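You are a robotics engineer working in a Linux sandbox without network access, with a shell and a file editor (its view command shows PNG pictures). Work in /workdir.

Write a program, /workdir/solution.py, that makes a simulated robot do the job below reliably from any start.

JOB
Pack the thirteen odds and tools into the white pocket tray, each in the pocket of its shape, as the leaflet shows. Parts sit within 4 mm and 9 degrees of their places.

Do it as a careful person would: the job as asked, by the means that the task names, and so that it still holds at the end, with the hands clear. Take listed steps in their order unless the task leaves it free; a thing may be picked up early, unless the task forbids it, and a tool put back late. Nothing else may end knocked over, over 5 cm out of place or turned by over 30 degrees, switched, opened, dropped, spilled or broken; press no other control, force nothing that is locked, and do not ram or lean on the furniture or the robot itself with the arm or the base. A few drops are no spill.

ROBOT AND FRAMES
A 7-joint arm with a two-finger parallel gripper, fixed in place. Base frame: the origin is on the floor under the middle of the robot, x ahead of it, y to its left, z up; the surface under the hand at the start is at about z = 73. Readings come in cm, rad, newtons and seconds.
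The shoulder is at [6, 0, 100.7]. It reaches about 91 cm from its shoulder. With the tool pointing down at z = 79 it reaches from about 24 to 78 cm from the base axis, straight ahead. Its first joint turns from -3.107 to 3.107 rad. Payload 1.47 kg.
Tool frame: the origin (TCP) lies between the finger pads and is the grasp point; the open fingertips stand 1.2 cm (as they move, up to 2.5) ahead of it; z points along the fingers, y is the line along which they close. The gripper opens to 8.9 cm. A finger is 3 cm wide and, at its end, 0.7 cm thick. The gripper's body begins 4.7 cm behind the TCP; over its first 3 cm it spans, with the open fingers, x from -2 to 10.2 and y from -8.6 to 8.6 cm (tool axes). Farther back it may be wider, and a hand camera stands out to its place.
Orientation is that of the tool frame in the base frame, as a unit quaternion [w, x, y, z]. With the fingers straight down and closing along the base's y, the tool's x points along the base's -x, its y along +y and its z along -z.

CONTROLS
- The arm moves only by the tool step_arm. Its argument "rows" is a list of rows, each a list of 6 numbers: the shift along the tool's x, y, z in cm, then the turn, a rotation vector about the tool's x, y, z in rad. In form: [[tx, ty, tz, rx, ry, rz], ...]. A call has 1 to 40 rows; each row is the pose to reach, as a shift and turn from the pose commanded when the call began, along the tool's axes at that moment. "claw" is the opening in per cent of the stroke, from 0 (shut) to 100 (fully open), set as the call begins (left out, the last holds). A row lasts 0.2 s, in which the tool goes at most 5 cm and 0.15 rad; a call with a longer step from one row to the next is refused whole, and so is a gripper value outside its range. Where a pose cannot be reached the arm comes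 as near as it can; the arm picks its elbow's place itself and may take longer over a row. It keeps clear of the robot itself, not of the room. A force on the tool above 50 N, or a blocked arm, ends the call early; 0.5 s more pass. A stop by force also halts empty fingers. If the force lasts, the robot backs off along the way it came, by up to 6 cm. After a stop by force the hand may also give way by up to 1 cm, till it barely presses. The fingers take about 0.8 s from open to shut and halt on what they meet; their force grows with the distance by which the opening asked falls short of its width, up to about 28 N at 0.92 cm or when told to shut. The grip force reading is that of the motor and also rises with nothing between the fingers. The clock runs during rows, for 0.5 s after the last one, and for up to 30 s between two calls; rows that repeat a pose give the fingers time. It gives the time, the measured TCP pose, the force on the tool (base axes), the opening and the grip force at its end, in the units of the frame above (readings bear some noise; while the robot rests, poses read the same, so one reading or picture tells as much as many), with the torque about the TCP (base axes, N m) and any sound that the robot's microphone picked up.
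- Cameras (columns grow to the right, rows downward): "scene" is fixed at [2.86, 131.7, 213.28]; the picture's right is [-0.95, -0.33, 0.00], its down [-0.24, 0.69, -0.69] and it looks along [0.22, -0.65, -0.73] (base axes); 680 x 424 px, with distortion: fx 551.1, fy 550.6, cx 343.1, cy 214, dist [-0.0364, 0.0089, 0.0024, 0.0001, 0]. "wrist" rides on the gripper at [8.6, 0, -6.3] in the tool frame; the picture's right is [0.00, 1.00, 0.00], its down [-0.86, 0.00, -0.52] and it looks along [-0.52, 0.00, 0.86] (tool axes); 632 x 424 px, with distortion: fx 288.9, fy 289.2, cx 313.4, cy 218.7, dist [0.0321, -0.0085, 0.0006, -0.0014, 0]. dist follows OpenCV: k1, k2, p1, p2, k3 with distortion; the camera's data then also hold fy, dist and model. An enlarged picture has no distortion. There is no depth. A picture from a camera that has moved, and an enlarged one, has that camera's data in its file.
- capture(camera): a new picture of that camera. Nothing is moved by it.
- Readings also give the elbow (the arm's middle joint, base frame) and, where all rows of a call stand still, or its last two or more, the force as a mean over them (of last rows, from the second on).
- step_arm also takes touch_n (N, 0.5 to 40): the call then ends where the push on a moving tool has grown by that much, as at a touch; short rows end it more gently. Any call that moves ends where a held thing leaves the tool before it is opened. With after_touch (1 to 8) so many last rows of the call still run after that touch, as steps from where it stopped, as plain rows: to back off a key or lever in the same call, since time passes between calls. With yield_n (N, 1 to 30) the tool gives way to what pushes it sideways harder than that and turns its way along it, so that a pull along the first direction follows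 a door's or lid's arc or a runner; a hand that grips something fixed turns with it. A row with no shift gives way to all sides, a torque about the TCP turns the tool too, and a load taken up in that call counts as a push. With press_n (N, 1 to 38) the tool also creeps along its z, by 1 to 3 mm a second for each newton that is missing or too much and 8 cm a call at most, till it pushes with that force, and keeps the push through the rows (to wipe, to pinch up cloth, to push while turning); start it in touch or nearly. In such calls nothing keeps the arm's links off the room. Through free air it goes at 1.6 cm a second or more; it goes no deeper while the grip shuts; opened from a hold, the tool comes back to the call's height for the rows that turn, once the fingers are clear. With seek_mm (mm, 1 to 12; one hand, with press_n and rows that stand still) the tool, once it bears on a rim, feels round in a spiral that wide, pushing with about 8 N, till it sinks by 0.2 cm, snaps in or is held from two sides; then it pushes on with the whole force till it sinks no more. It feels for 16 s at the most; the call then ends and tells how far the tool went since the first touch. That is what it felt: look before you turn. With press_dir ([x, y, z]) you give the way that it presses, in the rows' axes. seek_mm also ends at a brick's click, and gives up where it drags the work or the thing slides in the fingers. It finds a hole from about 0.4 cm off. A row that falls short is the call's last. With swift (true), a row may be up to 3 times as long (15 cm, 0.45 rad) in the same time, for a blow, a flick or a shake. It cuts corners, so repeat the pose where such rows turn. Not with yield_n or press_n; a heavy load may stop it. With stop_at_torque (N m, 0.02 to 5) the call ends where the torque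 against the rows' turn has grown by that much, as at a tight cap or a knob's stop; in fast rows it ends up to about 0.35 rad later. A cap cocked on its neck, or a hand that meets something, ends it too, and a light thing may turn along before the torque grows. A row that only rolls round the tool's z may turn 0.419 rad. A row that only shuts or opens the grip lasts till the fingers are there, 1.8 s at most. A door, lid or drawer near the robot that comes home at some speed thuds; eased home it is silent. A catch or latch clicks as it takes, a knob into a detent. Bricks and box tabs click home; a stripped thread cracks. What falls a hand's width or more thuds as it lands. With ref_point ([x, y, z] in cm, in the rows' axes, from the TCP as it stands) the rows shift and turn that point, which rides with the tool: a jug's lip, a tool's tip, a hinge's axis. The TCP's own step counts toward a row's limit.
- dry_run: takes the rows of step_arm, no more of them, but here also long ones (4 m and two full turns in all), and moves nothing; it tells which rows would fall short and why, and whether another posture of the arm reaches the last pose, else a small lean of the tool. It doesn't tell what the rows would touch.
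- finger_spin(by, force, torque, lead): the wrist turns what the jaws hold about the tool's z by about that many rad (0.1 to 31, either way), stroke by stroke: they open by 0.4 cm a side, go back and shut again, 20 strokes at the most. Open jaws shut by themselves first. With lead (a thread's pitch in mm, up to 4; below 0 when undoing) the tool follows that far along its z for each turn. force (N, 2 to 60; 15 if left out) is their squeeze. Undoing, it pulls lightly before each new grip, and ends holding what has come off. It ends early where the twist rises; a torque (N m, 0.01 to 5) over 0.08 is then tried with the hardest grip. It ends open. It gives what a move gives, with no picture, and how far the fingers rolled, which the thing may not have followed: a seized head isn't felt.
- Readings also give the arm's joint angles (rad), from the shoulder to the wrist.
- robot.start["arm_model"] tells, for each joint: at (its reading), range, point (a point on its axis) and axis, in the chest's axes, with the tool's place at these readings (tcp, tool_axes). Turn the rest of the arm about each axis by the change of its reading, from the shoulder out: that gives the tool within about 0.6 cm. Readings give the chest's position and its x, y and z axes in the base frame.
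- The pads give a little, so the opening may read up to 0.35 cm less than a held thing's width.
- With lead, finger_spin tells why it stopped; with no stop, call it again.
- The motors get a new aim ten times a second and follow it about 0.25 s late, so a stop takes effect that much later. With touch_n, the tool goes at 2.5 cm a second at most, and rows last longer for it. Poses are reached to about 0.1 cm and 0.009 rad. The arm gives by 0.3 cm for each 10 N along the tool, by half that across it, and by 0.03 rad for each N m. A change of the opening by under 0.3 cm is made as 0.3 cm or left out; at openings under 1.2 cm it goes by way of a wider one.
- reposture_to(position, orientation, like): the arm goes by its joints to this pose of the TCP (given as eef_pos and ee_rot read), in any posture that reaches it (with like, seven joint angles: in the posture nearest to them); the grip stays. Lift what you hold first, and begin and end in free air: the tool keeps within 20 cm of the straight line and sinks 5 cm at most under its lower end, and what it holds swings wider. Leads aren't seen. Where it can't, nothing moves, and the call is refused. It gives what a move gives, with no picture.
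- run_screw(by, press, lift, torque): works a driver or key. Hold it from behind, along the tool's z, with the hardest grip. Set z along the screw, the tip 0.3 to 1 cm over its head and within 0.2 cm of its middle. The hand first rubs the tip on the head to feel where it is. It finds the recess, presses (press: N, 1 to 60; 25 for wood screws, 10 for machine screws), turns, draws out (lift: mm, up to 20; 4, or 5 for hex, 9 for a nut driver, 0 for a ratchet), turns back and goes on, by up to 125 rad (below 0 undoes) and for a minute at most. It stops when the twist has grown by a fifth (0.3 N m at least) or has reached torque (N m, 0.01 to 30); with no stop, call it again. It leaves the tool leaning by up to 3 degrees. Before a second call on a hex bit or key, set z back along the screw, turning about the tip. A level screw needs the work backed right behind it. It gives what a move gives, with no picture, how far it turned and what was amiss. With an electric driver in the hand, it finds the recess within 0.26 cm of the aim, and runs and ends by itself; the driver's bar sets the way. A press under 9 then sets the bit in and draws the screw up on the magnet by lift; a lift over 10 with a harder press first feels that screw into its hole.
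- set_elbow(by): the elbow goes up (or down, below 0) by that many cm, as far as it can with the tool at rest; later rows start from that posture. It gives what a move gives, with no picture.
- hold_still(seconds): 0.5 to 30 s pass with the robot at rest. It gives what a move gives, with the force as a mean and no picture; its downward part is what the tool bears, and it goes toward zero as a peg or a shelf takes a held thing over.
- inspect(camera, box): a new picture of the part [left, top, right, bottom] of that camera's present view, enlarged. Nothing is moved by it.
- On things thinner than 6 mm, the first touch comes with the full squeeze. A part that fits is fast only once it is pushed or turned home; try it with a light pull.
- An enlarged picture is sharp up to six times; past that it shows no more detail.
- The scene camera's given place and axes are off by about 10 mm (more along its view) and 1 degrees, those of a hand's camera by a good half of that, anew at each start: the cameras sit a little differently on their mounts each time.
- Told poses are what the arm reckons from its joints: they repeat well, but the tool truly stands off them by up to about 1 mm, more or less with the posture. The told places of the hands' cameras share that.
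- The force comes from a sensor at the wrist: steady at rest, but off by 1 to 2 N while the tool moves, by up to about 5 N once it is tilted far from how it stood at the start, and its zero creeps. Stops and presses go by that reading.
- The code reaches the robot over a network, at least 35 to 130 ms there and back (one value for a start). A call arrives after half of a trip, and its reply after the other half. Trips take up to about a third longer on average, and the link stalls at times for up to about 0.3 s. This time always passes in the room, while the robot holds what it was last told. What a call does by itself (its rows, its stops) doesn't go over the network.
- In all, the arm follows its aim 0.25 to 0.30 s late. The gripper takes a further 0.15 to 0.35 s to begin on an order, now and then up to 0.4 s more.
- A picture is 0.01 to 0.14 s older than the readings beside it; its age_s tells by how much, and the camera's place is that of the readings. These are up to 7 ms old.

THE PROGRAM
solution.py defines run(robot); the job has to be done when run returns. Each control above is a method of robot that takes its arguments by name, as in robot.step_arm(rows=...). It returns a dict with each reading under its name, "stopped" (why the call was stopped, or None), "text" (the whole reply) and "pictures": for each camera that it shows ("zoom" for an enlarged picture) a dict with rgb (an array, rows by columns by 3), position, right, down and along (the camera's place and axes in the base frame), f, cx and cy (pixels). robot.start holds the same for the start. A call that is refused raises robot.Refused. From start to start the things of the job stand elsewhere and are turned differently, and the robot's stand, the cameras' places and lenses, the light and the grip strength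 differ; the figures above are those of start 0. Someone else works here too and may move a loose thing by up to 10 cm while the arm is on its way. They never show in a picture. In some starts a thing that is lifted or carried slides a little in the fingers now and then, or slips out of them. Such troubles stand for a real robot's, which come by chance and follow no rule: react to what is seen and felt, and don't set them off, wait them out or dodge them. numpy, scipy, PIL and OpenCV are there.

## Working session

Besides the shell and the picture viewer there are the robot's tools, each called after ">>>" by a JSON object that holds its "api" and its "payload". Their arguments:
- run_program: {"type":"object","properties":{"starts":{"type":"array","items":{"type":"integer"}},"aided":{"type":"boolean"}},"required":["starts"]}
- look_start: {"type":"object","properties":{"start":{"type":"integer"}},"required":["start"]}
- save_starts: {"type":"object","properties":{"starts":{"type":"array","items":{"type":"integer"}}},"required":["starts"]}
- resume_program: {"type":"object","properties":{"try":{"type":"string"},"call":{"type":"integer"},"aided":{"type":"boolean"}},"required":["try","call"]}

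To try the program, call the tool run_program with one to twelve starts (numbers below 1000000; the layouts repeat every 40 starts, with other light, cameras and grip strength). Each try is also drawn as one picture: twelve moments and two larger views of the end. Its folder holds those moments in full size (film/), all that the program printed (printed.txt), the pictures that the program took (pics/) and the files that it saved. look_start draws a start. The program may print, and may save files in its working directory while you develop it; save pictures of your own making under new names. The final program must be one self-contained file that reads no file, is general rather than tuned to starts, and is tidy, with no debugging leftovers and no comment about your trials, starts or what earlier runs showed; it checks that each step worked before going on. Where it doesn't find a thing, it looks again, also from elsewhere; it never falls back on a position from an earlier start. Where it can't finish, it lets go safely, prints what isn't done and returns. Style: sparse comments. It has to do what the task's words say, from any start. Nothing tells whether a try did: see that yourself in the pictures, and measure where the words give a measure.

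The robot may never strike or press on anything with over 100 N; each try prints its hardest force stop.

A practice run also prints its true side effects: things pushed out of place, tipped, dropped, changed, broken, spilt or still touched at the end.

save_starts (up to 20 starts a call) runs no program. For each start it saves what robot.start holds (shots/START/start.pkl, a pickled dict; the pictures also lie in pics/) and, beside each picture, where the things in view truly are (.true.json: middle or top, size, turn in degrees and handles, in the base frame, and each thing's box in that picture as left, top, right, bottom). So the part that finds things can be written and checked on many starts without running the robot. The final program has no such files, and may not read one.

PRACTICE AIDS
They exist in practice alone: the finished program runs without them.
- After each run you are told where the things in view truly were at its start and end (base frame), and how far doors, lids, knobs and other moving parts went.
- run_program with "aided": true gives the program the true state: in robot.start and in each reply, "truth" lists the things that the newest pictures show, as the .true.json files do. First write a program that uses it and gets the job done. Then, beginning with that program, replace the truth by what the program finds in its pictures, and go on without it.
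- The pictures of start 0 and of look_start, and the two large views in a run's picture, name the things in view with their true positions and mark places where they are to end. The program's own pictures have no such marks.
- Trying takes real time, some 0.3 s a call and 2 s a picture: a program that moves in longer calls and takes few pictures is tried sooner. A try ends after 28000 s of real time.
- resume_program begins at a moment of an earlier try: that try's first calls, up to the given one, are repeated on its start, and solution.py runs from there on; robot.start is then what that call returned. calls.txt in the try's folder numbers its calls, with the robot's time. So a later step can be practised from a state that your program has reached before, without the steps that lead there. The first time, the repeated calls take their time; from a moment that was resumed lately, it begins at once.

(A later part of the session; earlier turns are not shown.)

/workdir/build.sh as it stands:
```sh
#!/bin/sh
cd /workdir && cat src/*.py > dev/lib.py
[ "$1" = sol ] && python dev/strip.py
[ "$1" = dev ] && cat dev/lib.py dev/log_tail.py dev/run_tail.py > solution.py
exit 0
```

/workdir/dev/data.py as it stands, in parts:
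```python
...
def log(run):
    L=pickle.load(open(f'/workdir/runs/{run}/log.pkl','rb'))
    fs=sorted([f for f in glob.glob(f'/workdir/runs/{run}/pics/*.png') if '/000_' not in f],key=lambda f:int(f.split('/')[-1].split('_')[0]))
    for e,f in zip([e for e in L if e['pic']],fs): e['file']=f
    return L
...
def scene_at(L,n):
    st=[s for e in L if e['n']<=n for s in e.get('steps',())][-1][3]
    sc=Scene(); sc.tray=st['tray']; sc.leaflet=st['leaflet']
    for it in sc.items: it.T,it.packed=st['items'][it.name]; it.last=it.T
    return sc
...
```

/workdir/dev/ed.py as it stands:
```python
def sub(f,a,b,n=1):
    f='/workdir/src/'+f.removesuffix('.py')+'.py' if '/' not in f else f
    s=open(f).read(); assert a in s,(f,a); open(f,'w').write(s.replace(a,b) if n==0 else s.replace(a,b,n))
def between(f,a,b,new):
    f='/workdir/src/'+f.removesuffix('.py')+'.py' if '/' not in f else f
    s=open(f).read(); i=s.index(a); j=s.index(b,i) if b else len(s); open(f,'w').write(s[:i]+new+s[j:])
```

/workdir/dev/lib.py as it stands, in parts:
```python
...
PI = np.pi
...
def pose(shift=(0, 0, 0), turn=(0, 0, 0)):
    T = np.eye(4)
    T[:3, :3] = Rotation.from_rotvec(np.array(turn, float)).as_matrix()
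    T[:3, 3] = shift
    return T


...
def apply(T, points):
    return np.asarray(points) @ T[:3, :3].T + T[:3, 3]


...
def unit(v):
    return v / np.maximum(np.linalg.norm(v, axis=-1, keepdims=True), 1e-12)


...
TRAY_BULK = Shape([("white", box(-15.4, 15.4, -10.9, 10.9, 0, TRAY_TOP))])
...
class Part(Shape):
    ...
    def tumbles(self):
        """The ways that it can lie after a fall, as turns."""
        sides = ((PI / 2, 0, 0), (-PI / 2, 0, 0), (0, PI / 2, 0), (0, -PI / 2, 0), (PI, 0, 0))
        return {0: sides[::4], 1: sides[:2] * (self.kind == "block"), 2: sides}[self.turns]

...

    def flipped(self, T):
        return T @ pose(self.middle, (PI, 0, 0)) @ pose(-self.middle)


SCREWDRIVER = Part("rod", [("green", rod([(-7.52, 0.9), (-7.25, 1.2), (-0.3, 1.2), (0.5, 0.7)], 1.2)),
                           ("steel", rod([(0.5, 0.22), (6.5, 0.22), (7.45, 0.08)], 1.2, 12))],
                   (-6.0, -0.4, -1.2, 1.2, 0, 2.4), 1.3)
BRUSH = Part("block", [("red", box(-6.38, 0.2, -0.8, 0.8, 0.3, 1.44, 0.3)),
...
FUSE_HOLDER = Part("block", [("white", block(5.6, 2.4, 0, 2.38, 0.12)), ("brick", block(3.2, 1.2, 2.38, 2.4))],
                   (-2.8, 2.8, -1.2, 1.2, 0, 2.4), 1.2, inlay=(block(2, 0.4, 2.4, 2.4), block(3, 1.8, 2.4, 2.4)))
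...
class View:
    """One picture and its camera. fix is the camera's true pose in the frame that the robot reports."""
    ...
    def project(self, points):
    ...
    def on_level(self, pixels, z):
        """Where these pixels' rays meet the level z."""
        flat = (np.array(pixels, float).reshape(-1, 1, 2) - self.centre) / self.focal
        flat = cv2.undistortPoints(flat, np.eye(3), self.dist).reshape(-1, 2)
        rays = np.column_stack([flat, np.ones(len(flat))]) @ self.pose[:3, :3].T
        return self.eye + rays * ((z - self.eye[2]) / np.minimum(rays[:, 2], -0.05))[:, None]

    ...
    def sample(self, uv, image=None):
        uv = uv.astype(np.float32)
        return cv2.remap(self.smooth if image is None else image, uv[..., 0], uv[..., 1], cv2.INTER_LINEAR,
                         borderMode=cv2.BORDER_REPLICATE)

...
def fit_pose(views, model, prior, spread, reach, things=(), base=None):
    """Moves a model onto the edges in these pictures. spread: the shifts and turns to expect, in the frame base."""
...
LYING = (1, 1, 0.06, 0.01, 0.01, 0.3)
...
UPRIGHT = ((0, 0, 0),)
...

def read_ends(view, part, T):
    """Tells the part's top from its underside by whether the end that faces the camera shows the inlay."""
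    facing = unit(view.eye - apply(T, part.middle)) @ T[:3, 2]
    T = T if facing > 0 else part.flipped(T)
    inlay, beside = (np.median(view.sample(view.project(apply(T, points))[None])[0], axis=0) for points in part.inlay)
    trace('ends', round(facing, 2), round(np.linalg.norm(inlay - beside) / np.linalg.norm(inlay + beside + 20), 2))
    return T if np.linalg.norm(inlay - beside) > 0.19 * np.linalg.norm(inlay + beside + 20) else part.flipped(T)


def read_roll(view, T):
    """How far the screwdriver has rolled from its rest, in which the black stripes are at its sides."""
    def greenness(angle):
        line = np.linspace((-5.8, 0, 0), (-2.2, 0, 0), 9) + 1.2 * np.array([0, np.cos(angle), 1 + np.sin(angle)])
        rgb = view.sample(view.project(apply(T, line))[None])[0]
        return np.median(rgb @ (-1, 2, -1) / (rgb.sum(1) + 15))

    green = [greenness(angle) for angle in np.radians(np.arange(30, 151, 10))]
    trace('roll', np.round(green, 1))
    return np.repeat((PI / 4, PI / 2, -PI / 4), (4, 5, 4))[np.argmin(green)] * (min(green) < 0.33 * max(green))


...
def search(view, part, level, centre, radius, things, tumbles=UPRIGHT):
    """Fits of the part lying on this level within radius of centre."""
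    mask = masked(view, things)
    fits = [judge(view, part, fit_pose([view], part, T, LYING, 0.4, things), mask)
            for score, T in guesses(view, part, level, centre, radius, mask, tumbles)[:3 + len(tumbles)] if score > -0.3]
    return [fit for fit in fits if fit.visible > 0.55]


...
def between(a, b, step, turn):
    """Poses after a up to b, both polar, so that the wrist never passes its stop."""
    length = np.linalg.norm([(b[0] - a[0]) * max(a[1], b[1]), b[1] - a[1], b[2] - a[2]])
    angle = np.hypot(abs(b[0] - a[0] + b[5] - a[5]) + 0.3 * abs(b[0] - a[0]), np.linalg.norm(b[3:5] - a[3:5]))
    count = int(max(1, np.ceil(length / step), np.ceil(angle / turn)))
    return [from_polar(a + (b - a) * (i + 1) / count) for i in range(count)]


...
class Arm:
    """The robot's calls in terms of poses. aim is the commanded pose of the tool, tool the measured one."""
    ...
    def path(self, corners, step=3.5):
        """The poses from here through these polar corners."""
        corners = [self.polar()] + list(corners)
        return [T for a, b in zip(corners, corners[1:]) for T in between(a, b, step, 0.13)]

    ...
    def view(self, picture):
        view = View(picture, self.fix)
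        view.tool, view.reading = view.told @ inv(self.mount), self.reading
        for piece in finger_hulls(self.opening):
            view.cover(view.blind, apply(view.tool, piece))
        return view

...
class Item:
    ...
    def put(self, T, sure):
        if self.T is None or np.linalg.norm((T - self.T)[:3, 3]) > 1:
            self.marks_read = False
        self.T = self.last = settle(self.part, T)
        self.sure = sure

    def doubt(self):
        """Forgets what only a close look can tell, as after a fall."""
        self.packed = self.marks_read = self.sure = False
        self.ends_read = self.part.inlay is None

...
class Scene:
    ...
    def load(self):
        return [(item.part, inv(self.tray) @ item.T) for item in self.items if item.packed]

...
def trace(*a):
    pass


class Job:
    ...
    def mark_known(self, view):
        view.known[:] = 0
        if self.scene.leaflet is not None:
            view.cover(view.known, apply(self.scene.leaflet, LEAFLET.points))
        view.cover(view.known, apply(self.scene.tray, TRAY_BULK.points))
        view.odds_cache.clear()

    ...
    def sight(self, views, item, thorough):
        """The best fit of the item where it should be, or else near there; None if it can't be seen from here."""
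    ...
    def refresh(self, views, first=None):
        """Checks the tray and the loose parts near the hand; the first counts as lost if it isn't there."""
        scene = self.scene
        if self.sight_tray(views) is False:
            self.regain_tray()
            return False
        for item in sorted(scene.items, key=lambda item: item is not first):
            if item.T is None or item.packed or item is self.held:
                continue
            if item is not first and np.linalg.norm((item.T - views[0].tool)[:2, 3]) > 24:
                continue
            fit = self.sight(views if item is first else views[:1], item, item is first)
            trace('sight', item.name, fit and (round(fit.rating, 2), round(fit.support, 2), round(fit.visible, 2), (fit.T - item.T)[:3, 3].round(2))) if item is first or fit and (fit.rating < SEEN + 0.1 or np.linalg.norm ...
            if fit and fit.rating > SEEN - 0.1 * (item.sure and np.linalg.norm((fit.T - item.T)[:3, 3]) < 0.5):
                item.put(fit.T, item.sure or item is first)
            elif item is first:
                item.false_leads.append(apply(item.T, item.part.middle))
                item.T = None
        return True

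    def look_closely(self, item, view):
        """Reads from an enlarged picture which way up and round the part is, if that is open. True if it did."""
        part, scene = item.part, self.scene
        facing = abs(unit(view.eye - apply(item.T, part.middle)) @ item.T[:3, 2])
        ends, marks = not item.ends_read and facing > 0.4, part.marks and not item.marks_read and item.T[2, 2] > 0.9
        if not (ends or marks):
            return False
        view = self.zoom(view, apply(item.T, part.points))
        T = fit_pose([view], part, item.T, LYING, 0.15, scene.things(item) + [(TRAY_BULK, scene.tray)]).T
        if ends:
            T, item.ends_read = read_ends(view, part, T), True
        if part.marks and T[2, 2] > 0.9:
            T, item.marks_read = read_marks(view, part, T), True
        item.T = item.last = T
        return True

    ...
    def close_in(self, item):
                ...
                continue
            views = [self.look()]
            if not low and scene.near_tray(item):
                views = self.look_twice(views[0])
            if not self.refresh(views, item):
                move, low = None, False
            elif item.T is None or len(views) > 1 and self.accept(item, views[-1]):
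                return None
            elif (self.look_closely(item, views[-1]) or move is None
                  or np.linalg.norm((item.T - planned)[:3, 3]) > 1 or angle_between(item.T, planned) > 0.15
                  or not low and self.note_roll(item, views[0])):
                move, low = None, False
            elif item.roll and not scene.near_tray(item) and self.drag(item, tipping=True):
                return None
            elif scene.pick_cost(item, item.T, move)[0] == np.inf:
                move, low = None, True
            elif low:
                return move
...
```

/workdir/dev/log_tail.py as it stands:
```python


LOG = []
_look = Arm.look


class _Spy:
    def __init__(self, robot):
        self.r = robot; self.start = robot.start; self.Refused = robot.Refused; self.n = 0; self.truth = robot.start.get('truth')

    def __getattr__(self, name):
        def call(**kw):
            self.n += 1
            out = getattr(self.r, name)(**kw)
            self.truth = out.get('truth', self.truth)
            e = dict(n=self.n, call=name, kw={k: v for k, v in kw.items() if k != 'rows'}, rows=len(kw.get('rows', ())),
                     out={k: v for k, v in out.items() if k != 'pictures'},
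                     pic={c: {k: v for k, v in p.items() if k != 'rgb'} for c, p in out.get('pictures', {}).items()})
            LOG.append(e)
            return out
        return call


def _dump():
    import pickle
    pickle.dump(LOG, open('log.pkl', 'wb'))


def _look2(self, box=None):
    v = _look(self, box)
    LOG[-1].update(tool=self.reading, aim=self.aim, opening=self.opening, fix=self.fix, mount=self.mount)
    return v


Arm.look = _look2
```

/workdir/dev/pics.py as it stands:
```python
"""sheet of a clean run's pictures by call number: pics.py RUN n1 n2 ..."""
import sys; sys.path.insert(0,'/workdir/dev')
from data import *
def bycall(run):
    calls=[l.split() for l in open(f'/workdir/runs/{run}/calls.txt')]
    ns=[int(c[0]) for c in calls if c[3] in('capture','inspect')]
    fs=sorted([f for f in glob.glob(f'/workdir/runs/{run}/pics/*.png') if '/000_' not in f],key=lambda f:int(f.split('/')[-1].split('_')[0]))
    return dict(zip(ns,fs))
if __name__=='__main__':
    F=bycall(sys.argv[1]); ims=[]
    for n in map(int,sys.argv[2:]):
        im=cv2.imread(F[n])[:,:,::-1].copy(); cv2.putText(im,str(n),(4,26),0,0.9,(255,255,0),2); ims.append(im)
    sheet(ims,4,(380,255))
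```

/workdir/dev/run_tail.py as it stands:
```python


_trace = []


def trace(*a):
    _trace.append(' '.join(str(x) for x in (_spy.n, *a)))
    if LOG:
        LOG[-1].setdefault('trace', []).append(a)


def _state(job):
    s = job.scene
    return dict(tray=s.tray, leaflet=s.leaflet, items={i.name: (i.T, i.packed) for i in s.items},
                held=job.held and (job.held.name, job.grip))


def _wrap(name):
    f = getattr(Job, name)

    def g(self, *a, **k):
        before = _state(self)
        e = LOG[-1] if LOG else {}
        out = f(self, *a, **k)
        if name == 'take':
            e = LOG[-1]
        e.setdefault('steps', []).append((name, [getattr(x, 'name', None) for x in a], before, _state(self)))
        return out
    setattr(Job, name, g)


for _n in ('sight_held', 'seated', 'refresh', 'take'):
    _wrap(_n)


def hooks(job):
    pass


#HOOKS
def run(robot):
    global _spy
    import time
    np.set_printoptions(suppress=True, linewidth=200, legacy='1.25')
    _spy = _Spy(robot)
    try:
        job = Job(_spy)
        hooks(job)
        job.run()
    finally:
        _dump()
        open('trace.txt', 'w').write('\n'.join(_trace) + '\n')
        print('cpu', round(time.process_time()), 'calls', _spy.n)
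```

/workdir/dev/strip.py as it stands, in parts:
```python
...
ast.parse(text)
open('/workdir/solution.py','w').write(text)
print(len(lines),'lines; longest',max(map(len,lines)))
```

View /tmp/a.png

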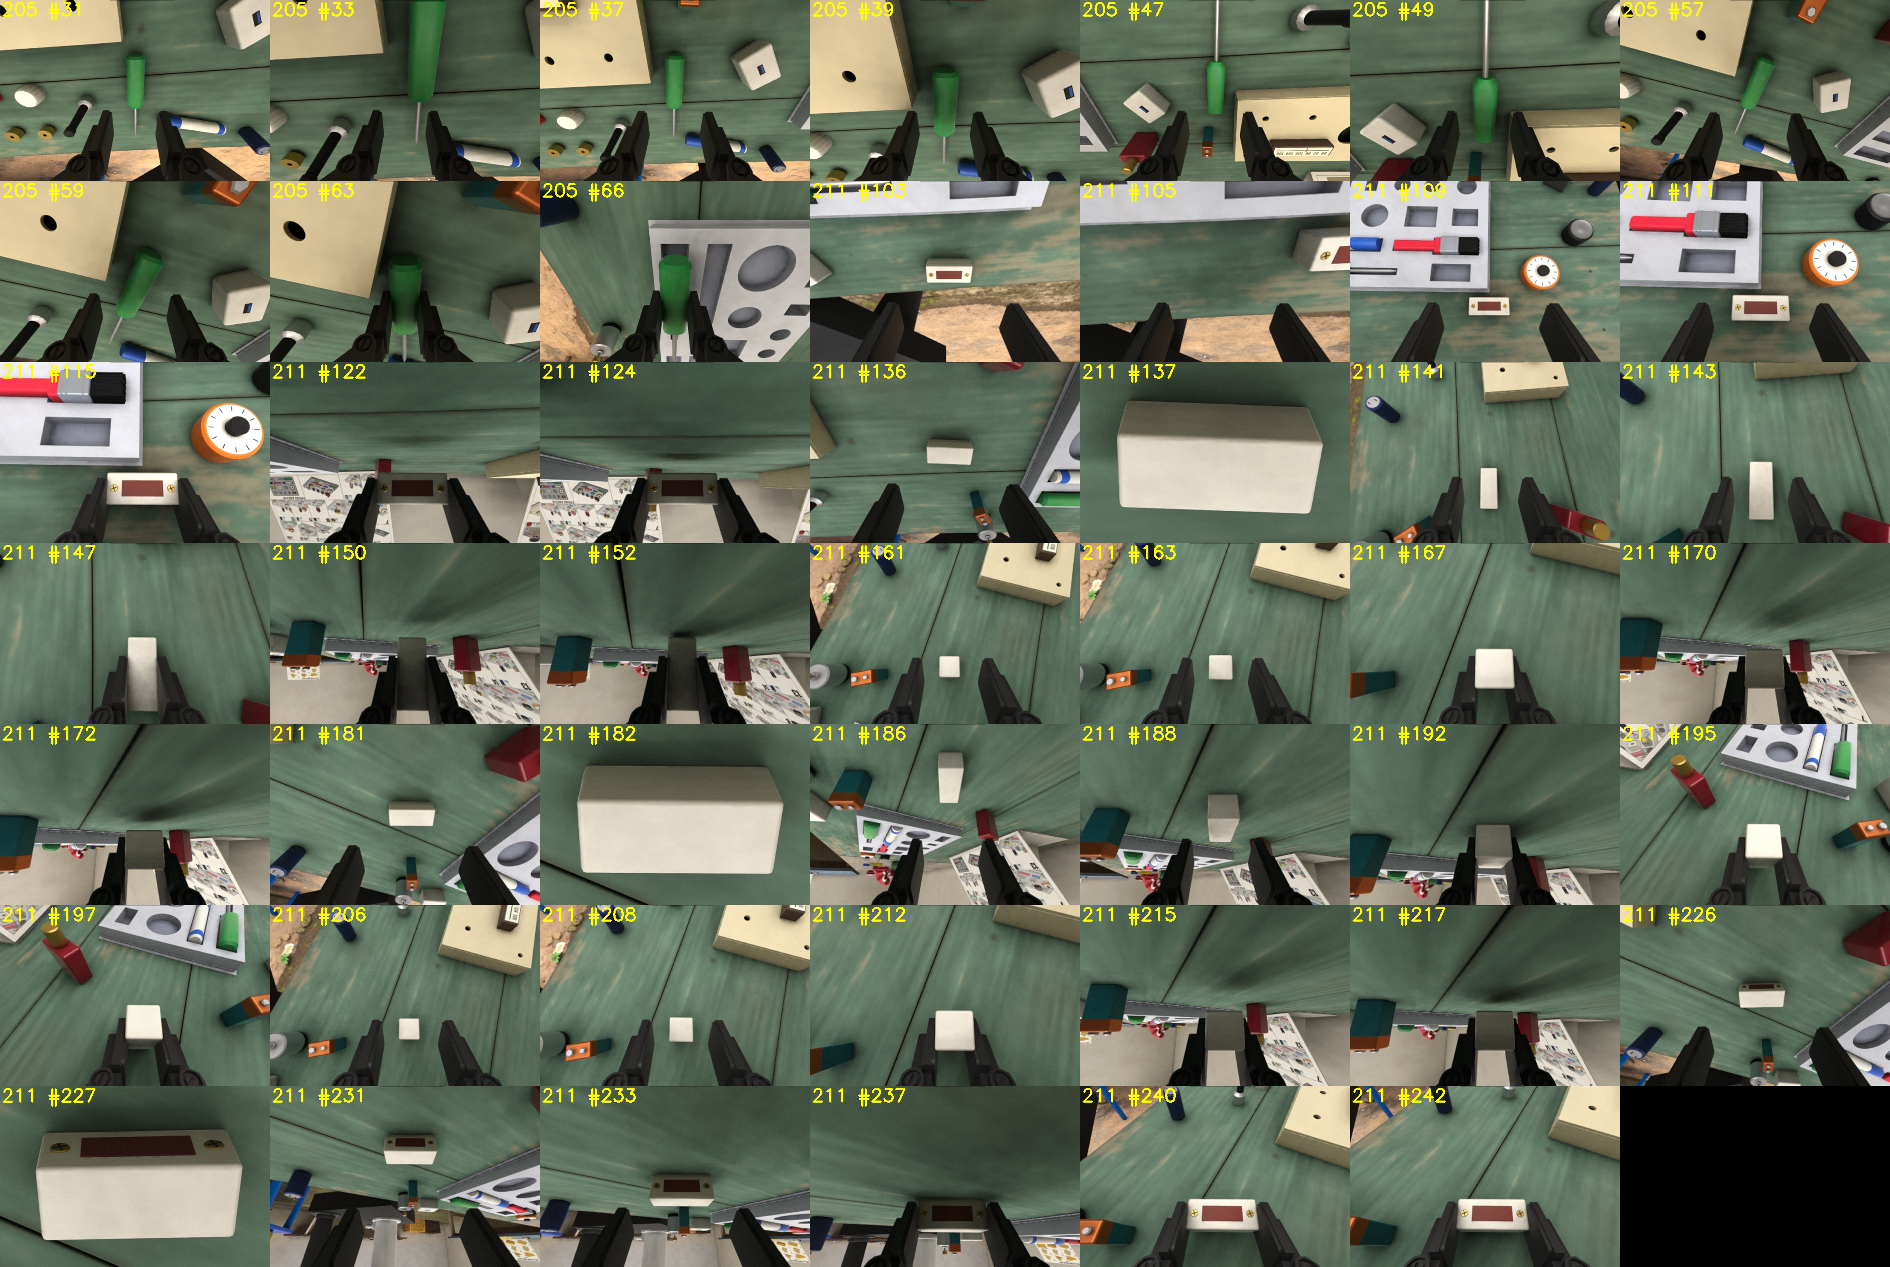

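```bash
cd /workdir && ./build.sh dev && cat dev/data.py | head -70
```

```text
import sys,pickle,glob,json; sys.path.insert(0,'/workdir/dev')
from lib import *
np.set_printoptions(suppress=True,linewidth=200,precision=3)
NAMES={'green screwdriver':SCREWDRIVER,'short red brush':BRUSH,'blue marker':MARKER,'porcelain fuse holder':FUSE_HOLDER,'orange timer':TIMER,'round black buzzer':BUZZER,'white phone charger':CHARGER,'yellow transformer':TRANSFORMER,'dark red scent bottle':BOTTLE,'teal block battery':BATTERY,'tall blue capacitor':CAPACITOR,'round silver motor':MOTOR}
NAME={v:k.split()[-1] for k,v in NAMES.items()}
def tpose(t): return pose([*t['centre'][:2],t['foot_top_z'][0]],[0,0,np.radians(t['yaw'])])
def layout(s):
    out={}
    for f in glob.glob(f'/workdir/shots/{s%40}/pics/*.true.json'):
        for t in json.load(open(f))['things']: out[(t['name'],round(t['centre'][0]),round(t['centre'][1]))]=t
    return list(out.values())
S8=(0,1,2,6,7,8,16,23,30,33,36,39)
def views008(s):
    fix=pickle.load(open('/workdir/dev/fix008.pkl','rb'))[s]
    out=[]
    V=pickle.load(open(f'/workdir/runs/008_start{s}/views.pkl','rb'))[:8]
    for v in V:
        w=View(v,fix)
        for h in finger_hulls(v['open']): w.cover(w.blind,apply(v['tool'],h))
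        out.append(w)
    tr={}
    for v in V:
        for t in v['truth']: tr[(t['name'],round(t['centre'][0]),round(t['centre'][1]))]=t
    return out,list(tr.values())
def zooms0():
    he=pickle.load(open('/workdir/dev/he0.pkl','rb'))
    return [(View(v,pose(he[:3],he[3:6])),v['truth']) for v in pickle.load(open('/workdir/dev/views0.pkl','rb')) if v['name'] in NAMES]
def draw(im,w,P,T,col=(255,0,255),k=1):
    uv=w.project(apply(T,P.outline(apply(inv(T),w.eye),w.f*k,300)[0]))
    for p in uv: cv2.circle(im,tuple((((p+.5)*k-.5)*16).astype(int)),10,col,-1,cv2.LINE_AA,4)
S9=(0,1,2,5,6,7,15,16,19,21,29,32)
def log(run):
    L=pickle.load(open(f'/workdir/runs/{run}/log.pkl','rb'))
    fs=sorted([f for f in glob.glob(f'/workdir/runs/{run}/pics/*.png') if '/000_' not in f],key=lambda f:int(f.split('/')[-1].split('_')[0]))
    for e,f in zip([e for e in L if e['pic']],fs): e['file']=f
    return L
def picture(run,e):
    c,p=list(e['pic'].items())[0]
    return dict(p,rgb=cv2.imread(e['file'])[:,:,::-1])
def view_of(run,e,fix=None):
    a=Arm.__new__(Arm);a.mount=e['mount'];a.fix=e['fix'] if fix is None else fix
    a.reading=e['tool'];a.opening=e['opening']
    return a.view(picture(run,e))
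def load(run,fix=None):
    L=log(run);tr={}
    for e in L:
        for t in e['out'].get('truth') or (): tr[(t['name'],round(t['centre'][0]),round(t['centre'][1]))]=t
    return [view_of(run,e,fix) for e in L if 'tool' in e],list(tr.values())
ITEM={s[0]:s[1] for s in STEPS}
def sheet(ims,cols=3,size=(420,420),out='/tmp/a.png'):
    ims=[cv2.resize(i,size,interpolation=cv2.INTER_CUBIC) if i.shape[1::-1]!=size else i for i in ims]
    while len(ims)%cols: ims.append(np.zeros_like(ims[0]))
    cv2.imwrite(out,np.vstack([np.hstack(ims[i:i+cols]) for i in range(0,len(ims),cols)])[:,:,::-1])
def crop(w,P,Ts,size=420,label='',margin=1.35):
    uv=w.project(apply(Ts[0],P.points)); c=(uv.min(0)+uv.max(0))/2; h=max(20,(uv.max(0)-uv.min(0)).max()/2*margin); k=size/2/h
    M=np.array([[k,0,size/2-k*c[0]],[0,k,size/2-k*c[1]]])
    im=cv2.warpAffine(w.rgb,M,(size,size),flags=cv2.INTER_CUBIC)
    for T,col in zip(Ts,((255,0,255),(0,255,255),(0,255,0))):
        if col is None: continue
        uv=w.project(apply(T,P.outline(apply(inv(T),w.eye),w.f*k/3,300)[0])); uv=uv[w.sees(uv)]
        for p in uv: cv2.circle(im,tuple(((p*k+M[:,2])*16).astype(int)),14,col,-1,cv2.LINE_AA,4)
    cv2.putText(im,str(label),(4,16),0,0.55,(255,255,0),1,cv2.LINE_AA)
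    return im
def matches(w,P,T,reach=0.06,size=500,around=None,things=(),label=''):
    """crop with model outline (magenta) and found edges (green trusted)"""
    uv=w.project(apply(T,P.points if around is None else around)); c=(uv.min(0)+uv.max(0))/2; h=(uv.max(0)-uv.min(0)).max()/2*1.12; k=size/2/h
    M=np.array([[k,0,size/2-k*c[0]],[0,k,size/2-k*c[1]]]); im=cv2.warpAffine(w.rgb,M,(size,size),flags=cv2.INTER_CUBIC)
    m=match_outline(w,P,T,max(1.6,reach*w.f/np.linalg.norm(T[:3,3]-w.eye)),things)
    if m:
        for p,q,t in zip(w.project(apply(T,m[0])),m[2],m[3]):
```

>>> {"api": "run_program", "payload": {"starts": [211], "aided": true}}

```text
start 211: the program ran to its end; ended at 499 s after 384 calls; force stops 0; side effects: none; picture: runs/037_start211/film.png
truly, at the start (base frame, cm): white pocket tray middle [47.4, 22.4, 74.1], turned -48.0 degrees; green screwdriver middle [31.9, 55.9, 74.2], turned 89.0 degrees; short red brush middle [70.9, 23.1, 73.9], turned -53.0 degrees; blue marker middle [17.4, 42.6, 74.0], turned -45.0 degrees; porcelain fuse holder middle [38.8, 6.0, 74.2], turned -50.0 degrees; orange timer middle [57.1, 0.2, 74.5], turned 129.0 degrees; round black buzzer middle [67.0, -0.1, 74.0], turned 173.0 degrees; white phone charger middle [26.3, 20.3, 74.4], turned 155.0 degrees; yellow transformer middle [74.2, 8.8, 74.8], turned -81.0 degrees; dark red scent bottle middle [39.3, 46.1, 76.4], turned -158.0 degrees; teal block battery middle [24.7, 31.7, 75.4], turned -107.0 degrees; tall blue capacitor middle [7.4, 40.4, 75.1], turned 72.0 degrees; tall blue capacitor middle [77.5, 2.3, 75.1], turned -158.0 degrees; round silver motor middle [21.6, 26.4, 75.6], turned -122.0 degrees; stub aerial middle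 [6.7, 52.0, 76.5], turned -45.0 degrees; radio front shell middle [14.5, 66.8, 75.2], turned -45.0 degrees
truly, at the end (base frame, cm): white pocket tray middle [47.4, 22.4, 74.1], turned -48.0 degrees; green screwdriver middle [37.3, 21.5, 75.1], turned -47.0 degrees; short red brush middle [49.3, 14.4, 75.3], turned -48.0 degrees; blue marker middle [39.5, 25.3, 75.3], turned -47.0 degrees; porcelain fuse holder middle [47.8, 9.9, 75.2], turned -47.0 degrees; orange timer middle [41.1, 31.2, 75.6], turned 132.0 degrees; round black buzzer middle [46.1, 25.8, 75.2], turned 171.0 degrees; white phone charger middle [51.0, 20.3, 75.4], turned -47.0 degrees; yellow transformer middle [55.8, 15.0, 75.7], turned -48.0 degrees; dark red scent bottle middle [45.6, 35.5, 77.0], turned 132.0 degrees; teal block battery middle [49.4, 31.3, 76.0], turned 42.0 degrees; tall blue capacitor middle [52.9, 27.5, 75.7], turned 132.0 degrees; tall blue capacitor middle [56.4, 23.7, 75.7], turned 131.0 degrees; round silver motor middle [60.5, 19.2, 76.2], turned -124.0 degrees; leaflet middle [71.6, 47.7, 86.3], turned -38.0 degrees
cpu 42 calls 384
```

```bash
cd /workdir && grep -n "sight\|found" runs/037_start211/trace.txt | sed -n 14,40p | cut -c1-120; ls runs/035_start211/pics | head -5; cat > dev/t_211.py <<'E'
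import sys; sys.path.insert(0,'/workdir/dev')
from pics import *
L=log('037_start211'); e=[e for e in L if 'tool' in e and e['n']>100][0]
sc=scene_at(L,[e['n'] for e in L if e['n']>100 and any(st[0]=='refresh' for st in e.get('steps',()))][0])
F=bycall('035_start211')
j=Job.__new__(Job); j.scene=sc
it=sc.items[3]; print(it.T[:3,3])
for n in (103,105,109,111):
    p=json.load(open(F[n][:-4]+'.json')); p['rgb']=cv2.imread(F[n])[:,:,::-1]
    a=Arm.__new__(Arm);a.mount=e['mount'];a.fix=e['fix'];a.reading=e['tool'];a.opening=8
    v=a.view(p); j.mark_known(v)
    things=sc.things(it)+[(TRAY_BULK,sc.tray)]
    print(n,[(round(f.rating,2),round(f.support,2),round(f.visible,2),f.T[2,:3].round(0)) for f in search(v,it.part,sc.table,it.T[:3,3],15,things,UPRIGHT+it.part.tumbles())])
    f=j.sight([v],it,True); print('  ->',round(f.rating,2),f.T[2,:3].round(1),f.T[:3,3].round(1)); it.put(f.T,True)
E
python dev/t_211.py
```

```text
18:31 sight screwdriver (0.85, 0.87, 0.95, array([0.09, 0.  , 0.04]))
20:33 sight screwdriver (0.73, 0.75, 0.93, array([-0.  ,  0.02,  0.06]))
31:55 sight brush (0.73, 0.75, 1.0, array([-0.18,  0.24,  0.04]))
32:57 sight brush (0.58, 0.68, 1.0, array([-0.01,  0.02,  0.09]))
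43:79 sight marker (0.88, 0.9, 1.0, array([-0.03, -0.02, -0.04]))
44:81 sight marker (0.89, 0.91, 1.0, array([-0.01,  0.03, -0.  ]))
55:103 sight fuse holder (0.89, 0.97, 1.0, array([0.02, 0.01, 0.07]))
56:105 sight fuse holder (0.76, 0.94, 1.0, array([-0.01, -0.  , -0.03]))
67:127 sight timer (0.73, 0.82, 1.0, array([ 0.05, -0.01,  0.08]))
69:132 sight timer (0.71, 0.81, 1.0, array([0.02, 0.03, 0.04]))
70:134 sight timer (0.69, 0.84, 1.0, array([-0.02,  0.01, -0.04]))
81:156 sight buzzer (0.77, 0.81, 1.0, array([-0.1 ,  0.04, -0.04]))
82:158 sight buzzer (0.67, 0.69, 1.0, array([-0.02, -0.05, -0.01]))
93:180 sight charger (0.81, 0.89, 1.0, array([0.02, 0.03, 0.  ]))
95:185 sight charger (0.86, 0.92, 1.0, array([-0.01, -0.04,  0.01]))
96:187 sight charger (0.86, 0.92, 1.0, array([ 0.01,  0.03, -0.02]))
107:209 sight transformer (0.64, 0.71, 1.0, array([0.01, 0.07, 0.04]))
108:211 sight transformer (0.75, 0.78, 1.0, array([ 0.  , -0.05, -0.01]))
119:233 sight bottle (0.85, 0.87, 1.0, array([ 0.04, -0.07, -0.08]))
120:235 sight bottle (0.87, 0.89, 1.0, array([-0.  , -0.02, -0.01]))
140:269 sight battery (0.57, 0.73, 1.0, array([ 0.01,  0.1 , -0.03]))
142:273 sight battery (0.69, 0.81, 1.0, array([ 0.03,  0.05, -0.01]))
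143:275 sight battery (0.73, 0.82, 1.0, array([ 0.02, -0.01,  0.07]))
154:297 sight first capacitor (0.91, 0.93, 1.0, array([ 0.48, -0.35,  0.07]))
156:301 sight first capacitor (0.92, 0.94, 1.0, array([-0.  ,  0.01,  0.02]))
157:303 sight first capacitor (0.93, 0.94, 1.0, array([-0.01, -0.02,  0.  ]))
168:325 sight second capacitor (0.82, 0.83, 1.0, array([-0.04,  0.22,  0.04]))
000_scene.json
000_scene.png
000_wrist.json
000_wrist.png
005_wrist.json
[38.82   6.01  73.078]
103 [(np.float64(0.89), 0.97, np.float64(1.0), array([ 0., -0.,  1.])), (np.float64(0.45), 0.97, np.float64(1.0), array([-0., -1., -0.])), (np.float64(0.46), 0.97, np.float64(1.0), array([ 0.,  0., -1.]))]
  -> 0.89 [ 0. -0.  1.] [38.8  6.  73.1]
105 [(np.float64(0.45), 0.85, np.float64(0.57), array([ 0., -1.,  0.])), (np.float64(0.06), 0.1, np.float64(0.6), array([ 0., -0., -1.]))]
  -> 0.45 [ 0. -1.  0.] [49.1  3.3 74.3]
109 [(np.float64(0.85), 0.94, np.float64(1.0), array([-0.,  0.,  1.])), (np.float64(0.38), 0.6, np.float64(1.0), array([ 1.,  0., -0.])), (np.float64(0.29), 0.44, np.float64(1.0), array([-1., -0.,  0.])), (np.float64(0.31), 0.51, np.float64(1.0), array([-1., -0.,  0.])), (np.float64(0.43), 0.92, np.float64(1.0), array([-0.,  1., -0.])), (np.float64(0.5), 0.94, np.float64(1.0), array([-0., -0., -1.])), (np.float64(0.27), 0.44, np.float64(1.0), array([ 1.,  0., -0.])), (np.float64(0.39), 0.92, np.float64(1.0), array([-0., -1.,  0.]))]
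  -> 0.74 [ 0. -1.  0.] [49.   3.3 74.4]
111 [(np.float64(0.82), 0.91, np.float64(1.0), array([0., 0., 1.])), (np.float64(0.47), 0.9, np.float64(1.0), array([ 0., -0., -1.]))]
  -> 0.69 [ 0. -1.  0.] [49.   3.3 74.3]
```

```bash
cd /workdir && grep -n "flipped" src/*.py | cut -c1-80 && python - <<'E'
import sys; sys.path.insert(0,'dev')
from ed import *
between('b_parts','    def flipped(self, T):','\n\nSCREWDRIVER = ','''    def twins(self, T):
        """The poses that differ only by the inlay: turned over, and rolled if its section is square."""
        count = 4 if self.kind == "block" and np.ptp((self.high - self.low)[1:]) < 0.1 else 2
        return [T @ pose(self.middle, (2 * PI * k / count, 0, 0)) @ pose(-self.middle) for k in range(count)]

    def top_shown(self, T, eye):
        return unit(eye - apply(T, self.middle)) @ T[:3, 2]
''')
between('c_zfind','def read_ends(','def read_roll(','''def read_ends(view, part, T):
    """Tells the part's top from the faces like it by its inlay; if none shows that, it is on a hidden one."""
    def contrast(P):
        inlay, beside = (np.median(view.sample(view.project(apply(P, points))[None])[0], axis=0) for points in part.inlay)
        return np.linalg.norm(inlay - beside) / np.linalg.norm(inlay + beside + 20)

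    twins = [(part.top_shown(P, view.eye), P) for P in part.twins(T)]
    best = max((P for shown, P in twins if shown > 0.25), key=contrast, default=T)
    trace('ends', [(round(shown, 2), round(contrast(P), 2)) for shown, P in twins])
    if contrast(best) > 0.19:
        return best
    return max((twin for twin in twins if twin[0] <= 0.25), key=lambda twin: twin[1][2, 2] - 0.2 * twin[0])[1]


''')
sub('f_job','''        facing = abs(unit(view.eye - apply(item.T, part.middle)) @ item.T[:3, 2])
        ends, marks = not item.ends_read and facing > 0.4, part.marks and not item.marks_read and item.T[2, 2] > 0.9
''','''        ends = not item.ends_read and any(part.top_shown(T, view.eye) > 0.4 for T in part.twins(item.T))
        marks = part.marks and not item.marks_read and item.T[2, 2] > 0.9
''')
sub('f_job','''                item.put(fit.T, item.sure or item is first)
''','''                tumbled = fit.T[2, :3] @ item.T[2, :3] < 0.7
                item.put(fit.T, item.sure or item is first)
                if tumbled:
                    item.doubt()
''')
sub('f_job','''            elif (self.look_closely(item, views[-1]) or move is None
''','''            elif np.linalg.norm((item.T - planned)[:3, 3]) > 4:
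                move, low, stuck = None, False, False
            elif (self.look_closely(item, views[-1]) or move is None
''')
E
./build.sh && cat > dev/t_ends.py <<'E'
import sys,os; sys.path.insert(0,'/workdir/dev')
from pics import *
import lib
out=[]
lib.trace=lambda *a: out.append(a)
L=log('037_start211'); e=[e for e in L if 'tool' in e and e['n']>100][0]
sc=scene_at(L,[e['n'] for e in L if e['n']>100 and any(st[0]=='refresh' for st in e.get('steps',()))][0])
F=bycall('035_start211'); P=FUSE_HOLDER
def V(n):
    p=json.load(open(F[n][:-4]+'.json')); p['rgb']=cv2.imread(F[n])[:,:,::-1]
    return View(p,e['fix'])
for n in (136,181,226):
    v,z=V(n),V(n+1)
    c=z.on_level([z.size/2],74.2)[0]
    f=max(search(v,P,sc.table,c,6,[],UPRIGHT+P.tumbles()),key=lambda f:f.rating)
    T=fit_pose([z],P,f.T,LYING,0.15).T
    R=read_ends(z,P,T); print(n,T[2,:3].round(1),'->',R[2,:3].round(1),np.array(out[-1][1]).tolist())
E
python dev/t_ends.py
```

```text
src/b_parts.py:57:    def flipped(self, T):
src/c_zfind.py:128:    T = T if facing > 0 else part.flipped(T)
src/c_zfind.py:131:    return T if np.linalg.norm(inlay - beside) > 0.19 * np.li
src/d_arm.py:139:        """Goes by the joints to this pose, with the elbow up a
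136 [ 0. -0. -1.] -> [ 0. -1.  0.] [[-0.87, 0.0], [-0.49, 0.009999999776482582], [0.87, 0.0], [0.49, 0.019999999552965164]]
181 [-0.  0. -1.] -> [-0.  1.  0.] [[-0.87, 0.009999999776482582], [0.49, 0.0], [0.87, 0.0], [-0.49, 0.0]]
226 [-0. -1. -0.] -> [-0. -1. -0.] [[0.49, 0.44999998807907104], [0.87, 0.009999999776482582], [-0.49, 0.0], [-0.87, 0.07000000029802322]]
```

```bash
cd /workdir && cat > dev/mk.py <<'E'
import sys
s=''.join(open(f'/workdir/dev/{n}.py').read() for n in('lib','log_tail','run_tail'))
open('/workdir/solution.py','w').write(s.replace('#HOOKS',open(f'/workdir/dev/{sys.argv[1]}.py').read()+'\n'+'\n'.join(sys.argv[2:])+'\n\n'))
E
python dev/mk.py x_drop "SEED, ONLY, EARLY = 5, ('fuse holder', 'charger', 'buzzer', 'first capacitor', 'battery'), 0.2"; cat dev/drops.py
```

```text
import sys,os; sys.path.insert(0,'/workdir/dev')
from data import *
tot=ok=0
for pat in sys.argv[1:]:
 for r in sorted(map(os.path.basename,glob.glob(f'/workdir/runs/{pat}*'))):
  L=pickle.load(open(f'/workdir/runs/{r}/log.pkl','rb'))
  tr=[(e['n'],t) for e in L for t in e.get('trace',())]
  ev=[(n,t[1]) for n,t in tr if t[0]=='slipped']
  trays=[(e['n'],tpose(t)) for e in L if e['call']=='capture' for t in e['out'].get('truth') or () if 'tray' in t['name']]
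  print(r)
  for n,nm in ev:
    P=ITEM[nm];k=[s[0] for s in STEPS].index(nm)
    later=[s[0] for s in STEPS[k+1:]]
    end=min([m for m,t in tr if m>n and t[0] in('move','no move') and t[1] in later]+[L[-1]['n']])
    tray=[T for m,T in trays if m<=n][-1];seat=tray@pose((*STEPS[k][2:4],TRAY_TOP-P.depth));mid=apply(seat,P.middle)
    seen=[(e['n'],t) for e in L if n+3<=e['n'] and e['call']=='capture' for t in e['out'].get('truth') or () if NAMES.get(t['name']) is P]
    was=[s for e in L if e['n']<=n for s in e.get('steps',())][-1][3]['items']
    if P is CAPACITOR:
        o=was['first capacitor' if k==11 else 'second capacitor'][0]
        if o is not None: seen=[(m,t) for m,t in seen if np.linalg.norm(t['centre']-apply(o,P.middle))>1]
    if not seen: print('  ',n,nm,'never seen');tot+=1;continue
    t=seen[0][1];loc=apply(inv(tray),t['centre']);u=[t for m,t in seen if m<=end]
    tray2=[T for m,T in trays if m<=end][-1];mid=apply(tray2@inv(tray),mid)
    good=bool(u) and np.linalg.norm(u[-1]['centre']-mid)<.4 and (u[-1]['tilt']<8 or P is MARKER)
    c=lambda k:sum(n<=m<end and t[0]==k for m,t in tr)
    tot+=1;ok+=good
    print('  ','ok  ' if good else 'FAIL',n,nm[:11].ljust(11),'at',loc.round(1),'tilt',t['tilt'],'calls',end-n,{k:c(k) for k in('found','move','no move','lowered','no room','short') if c(k)>(k in('found','move','lowered'))})
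print(ok,'/',tot)
```

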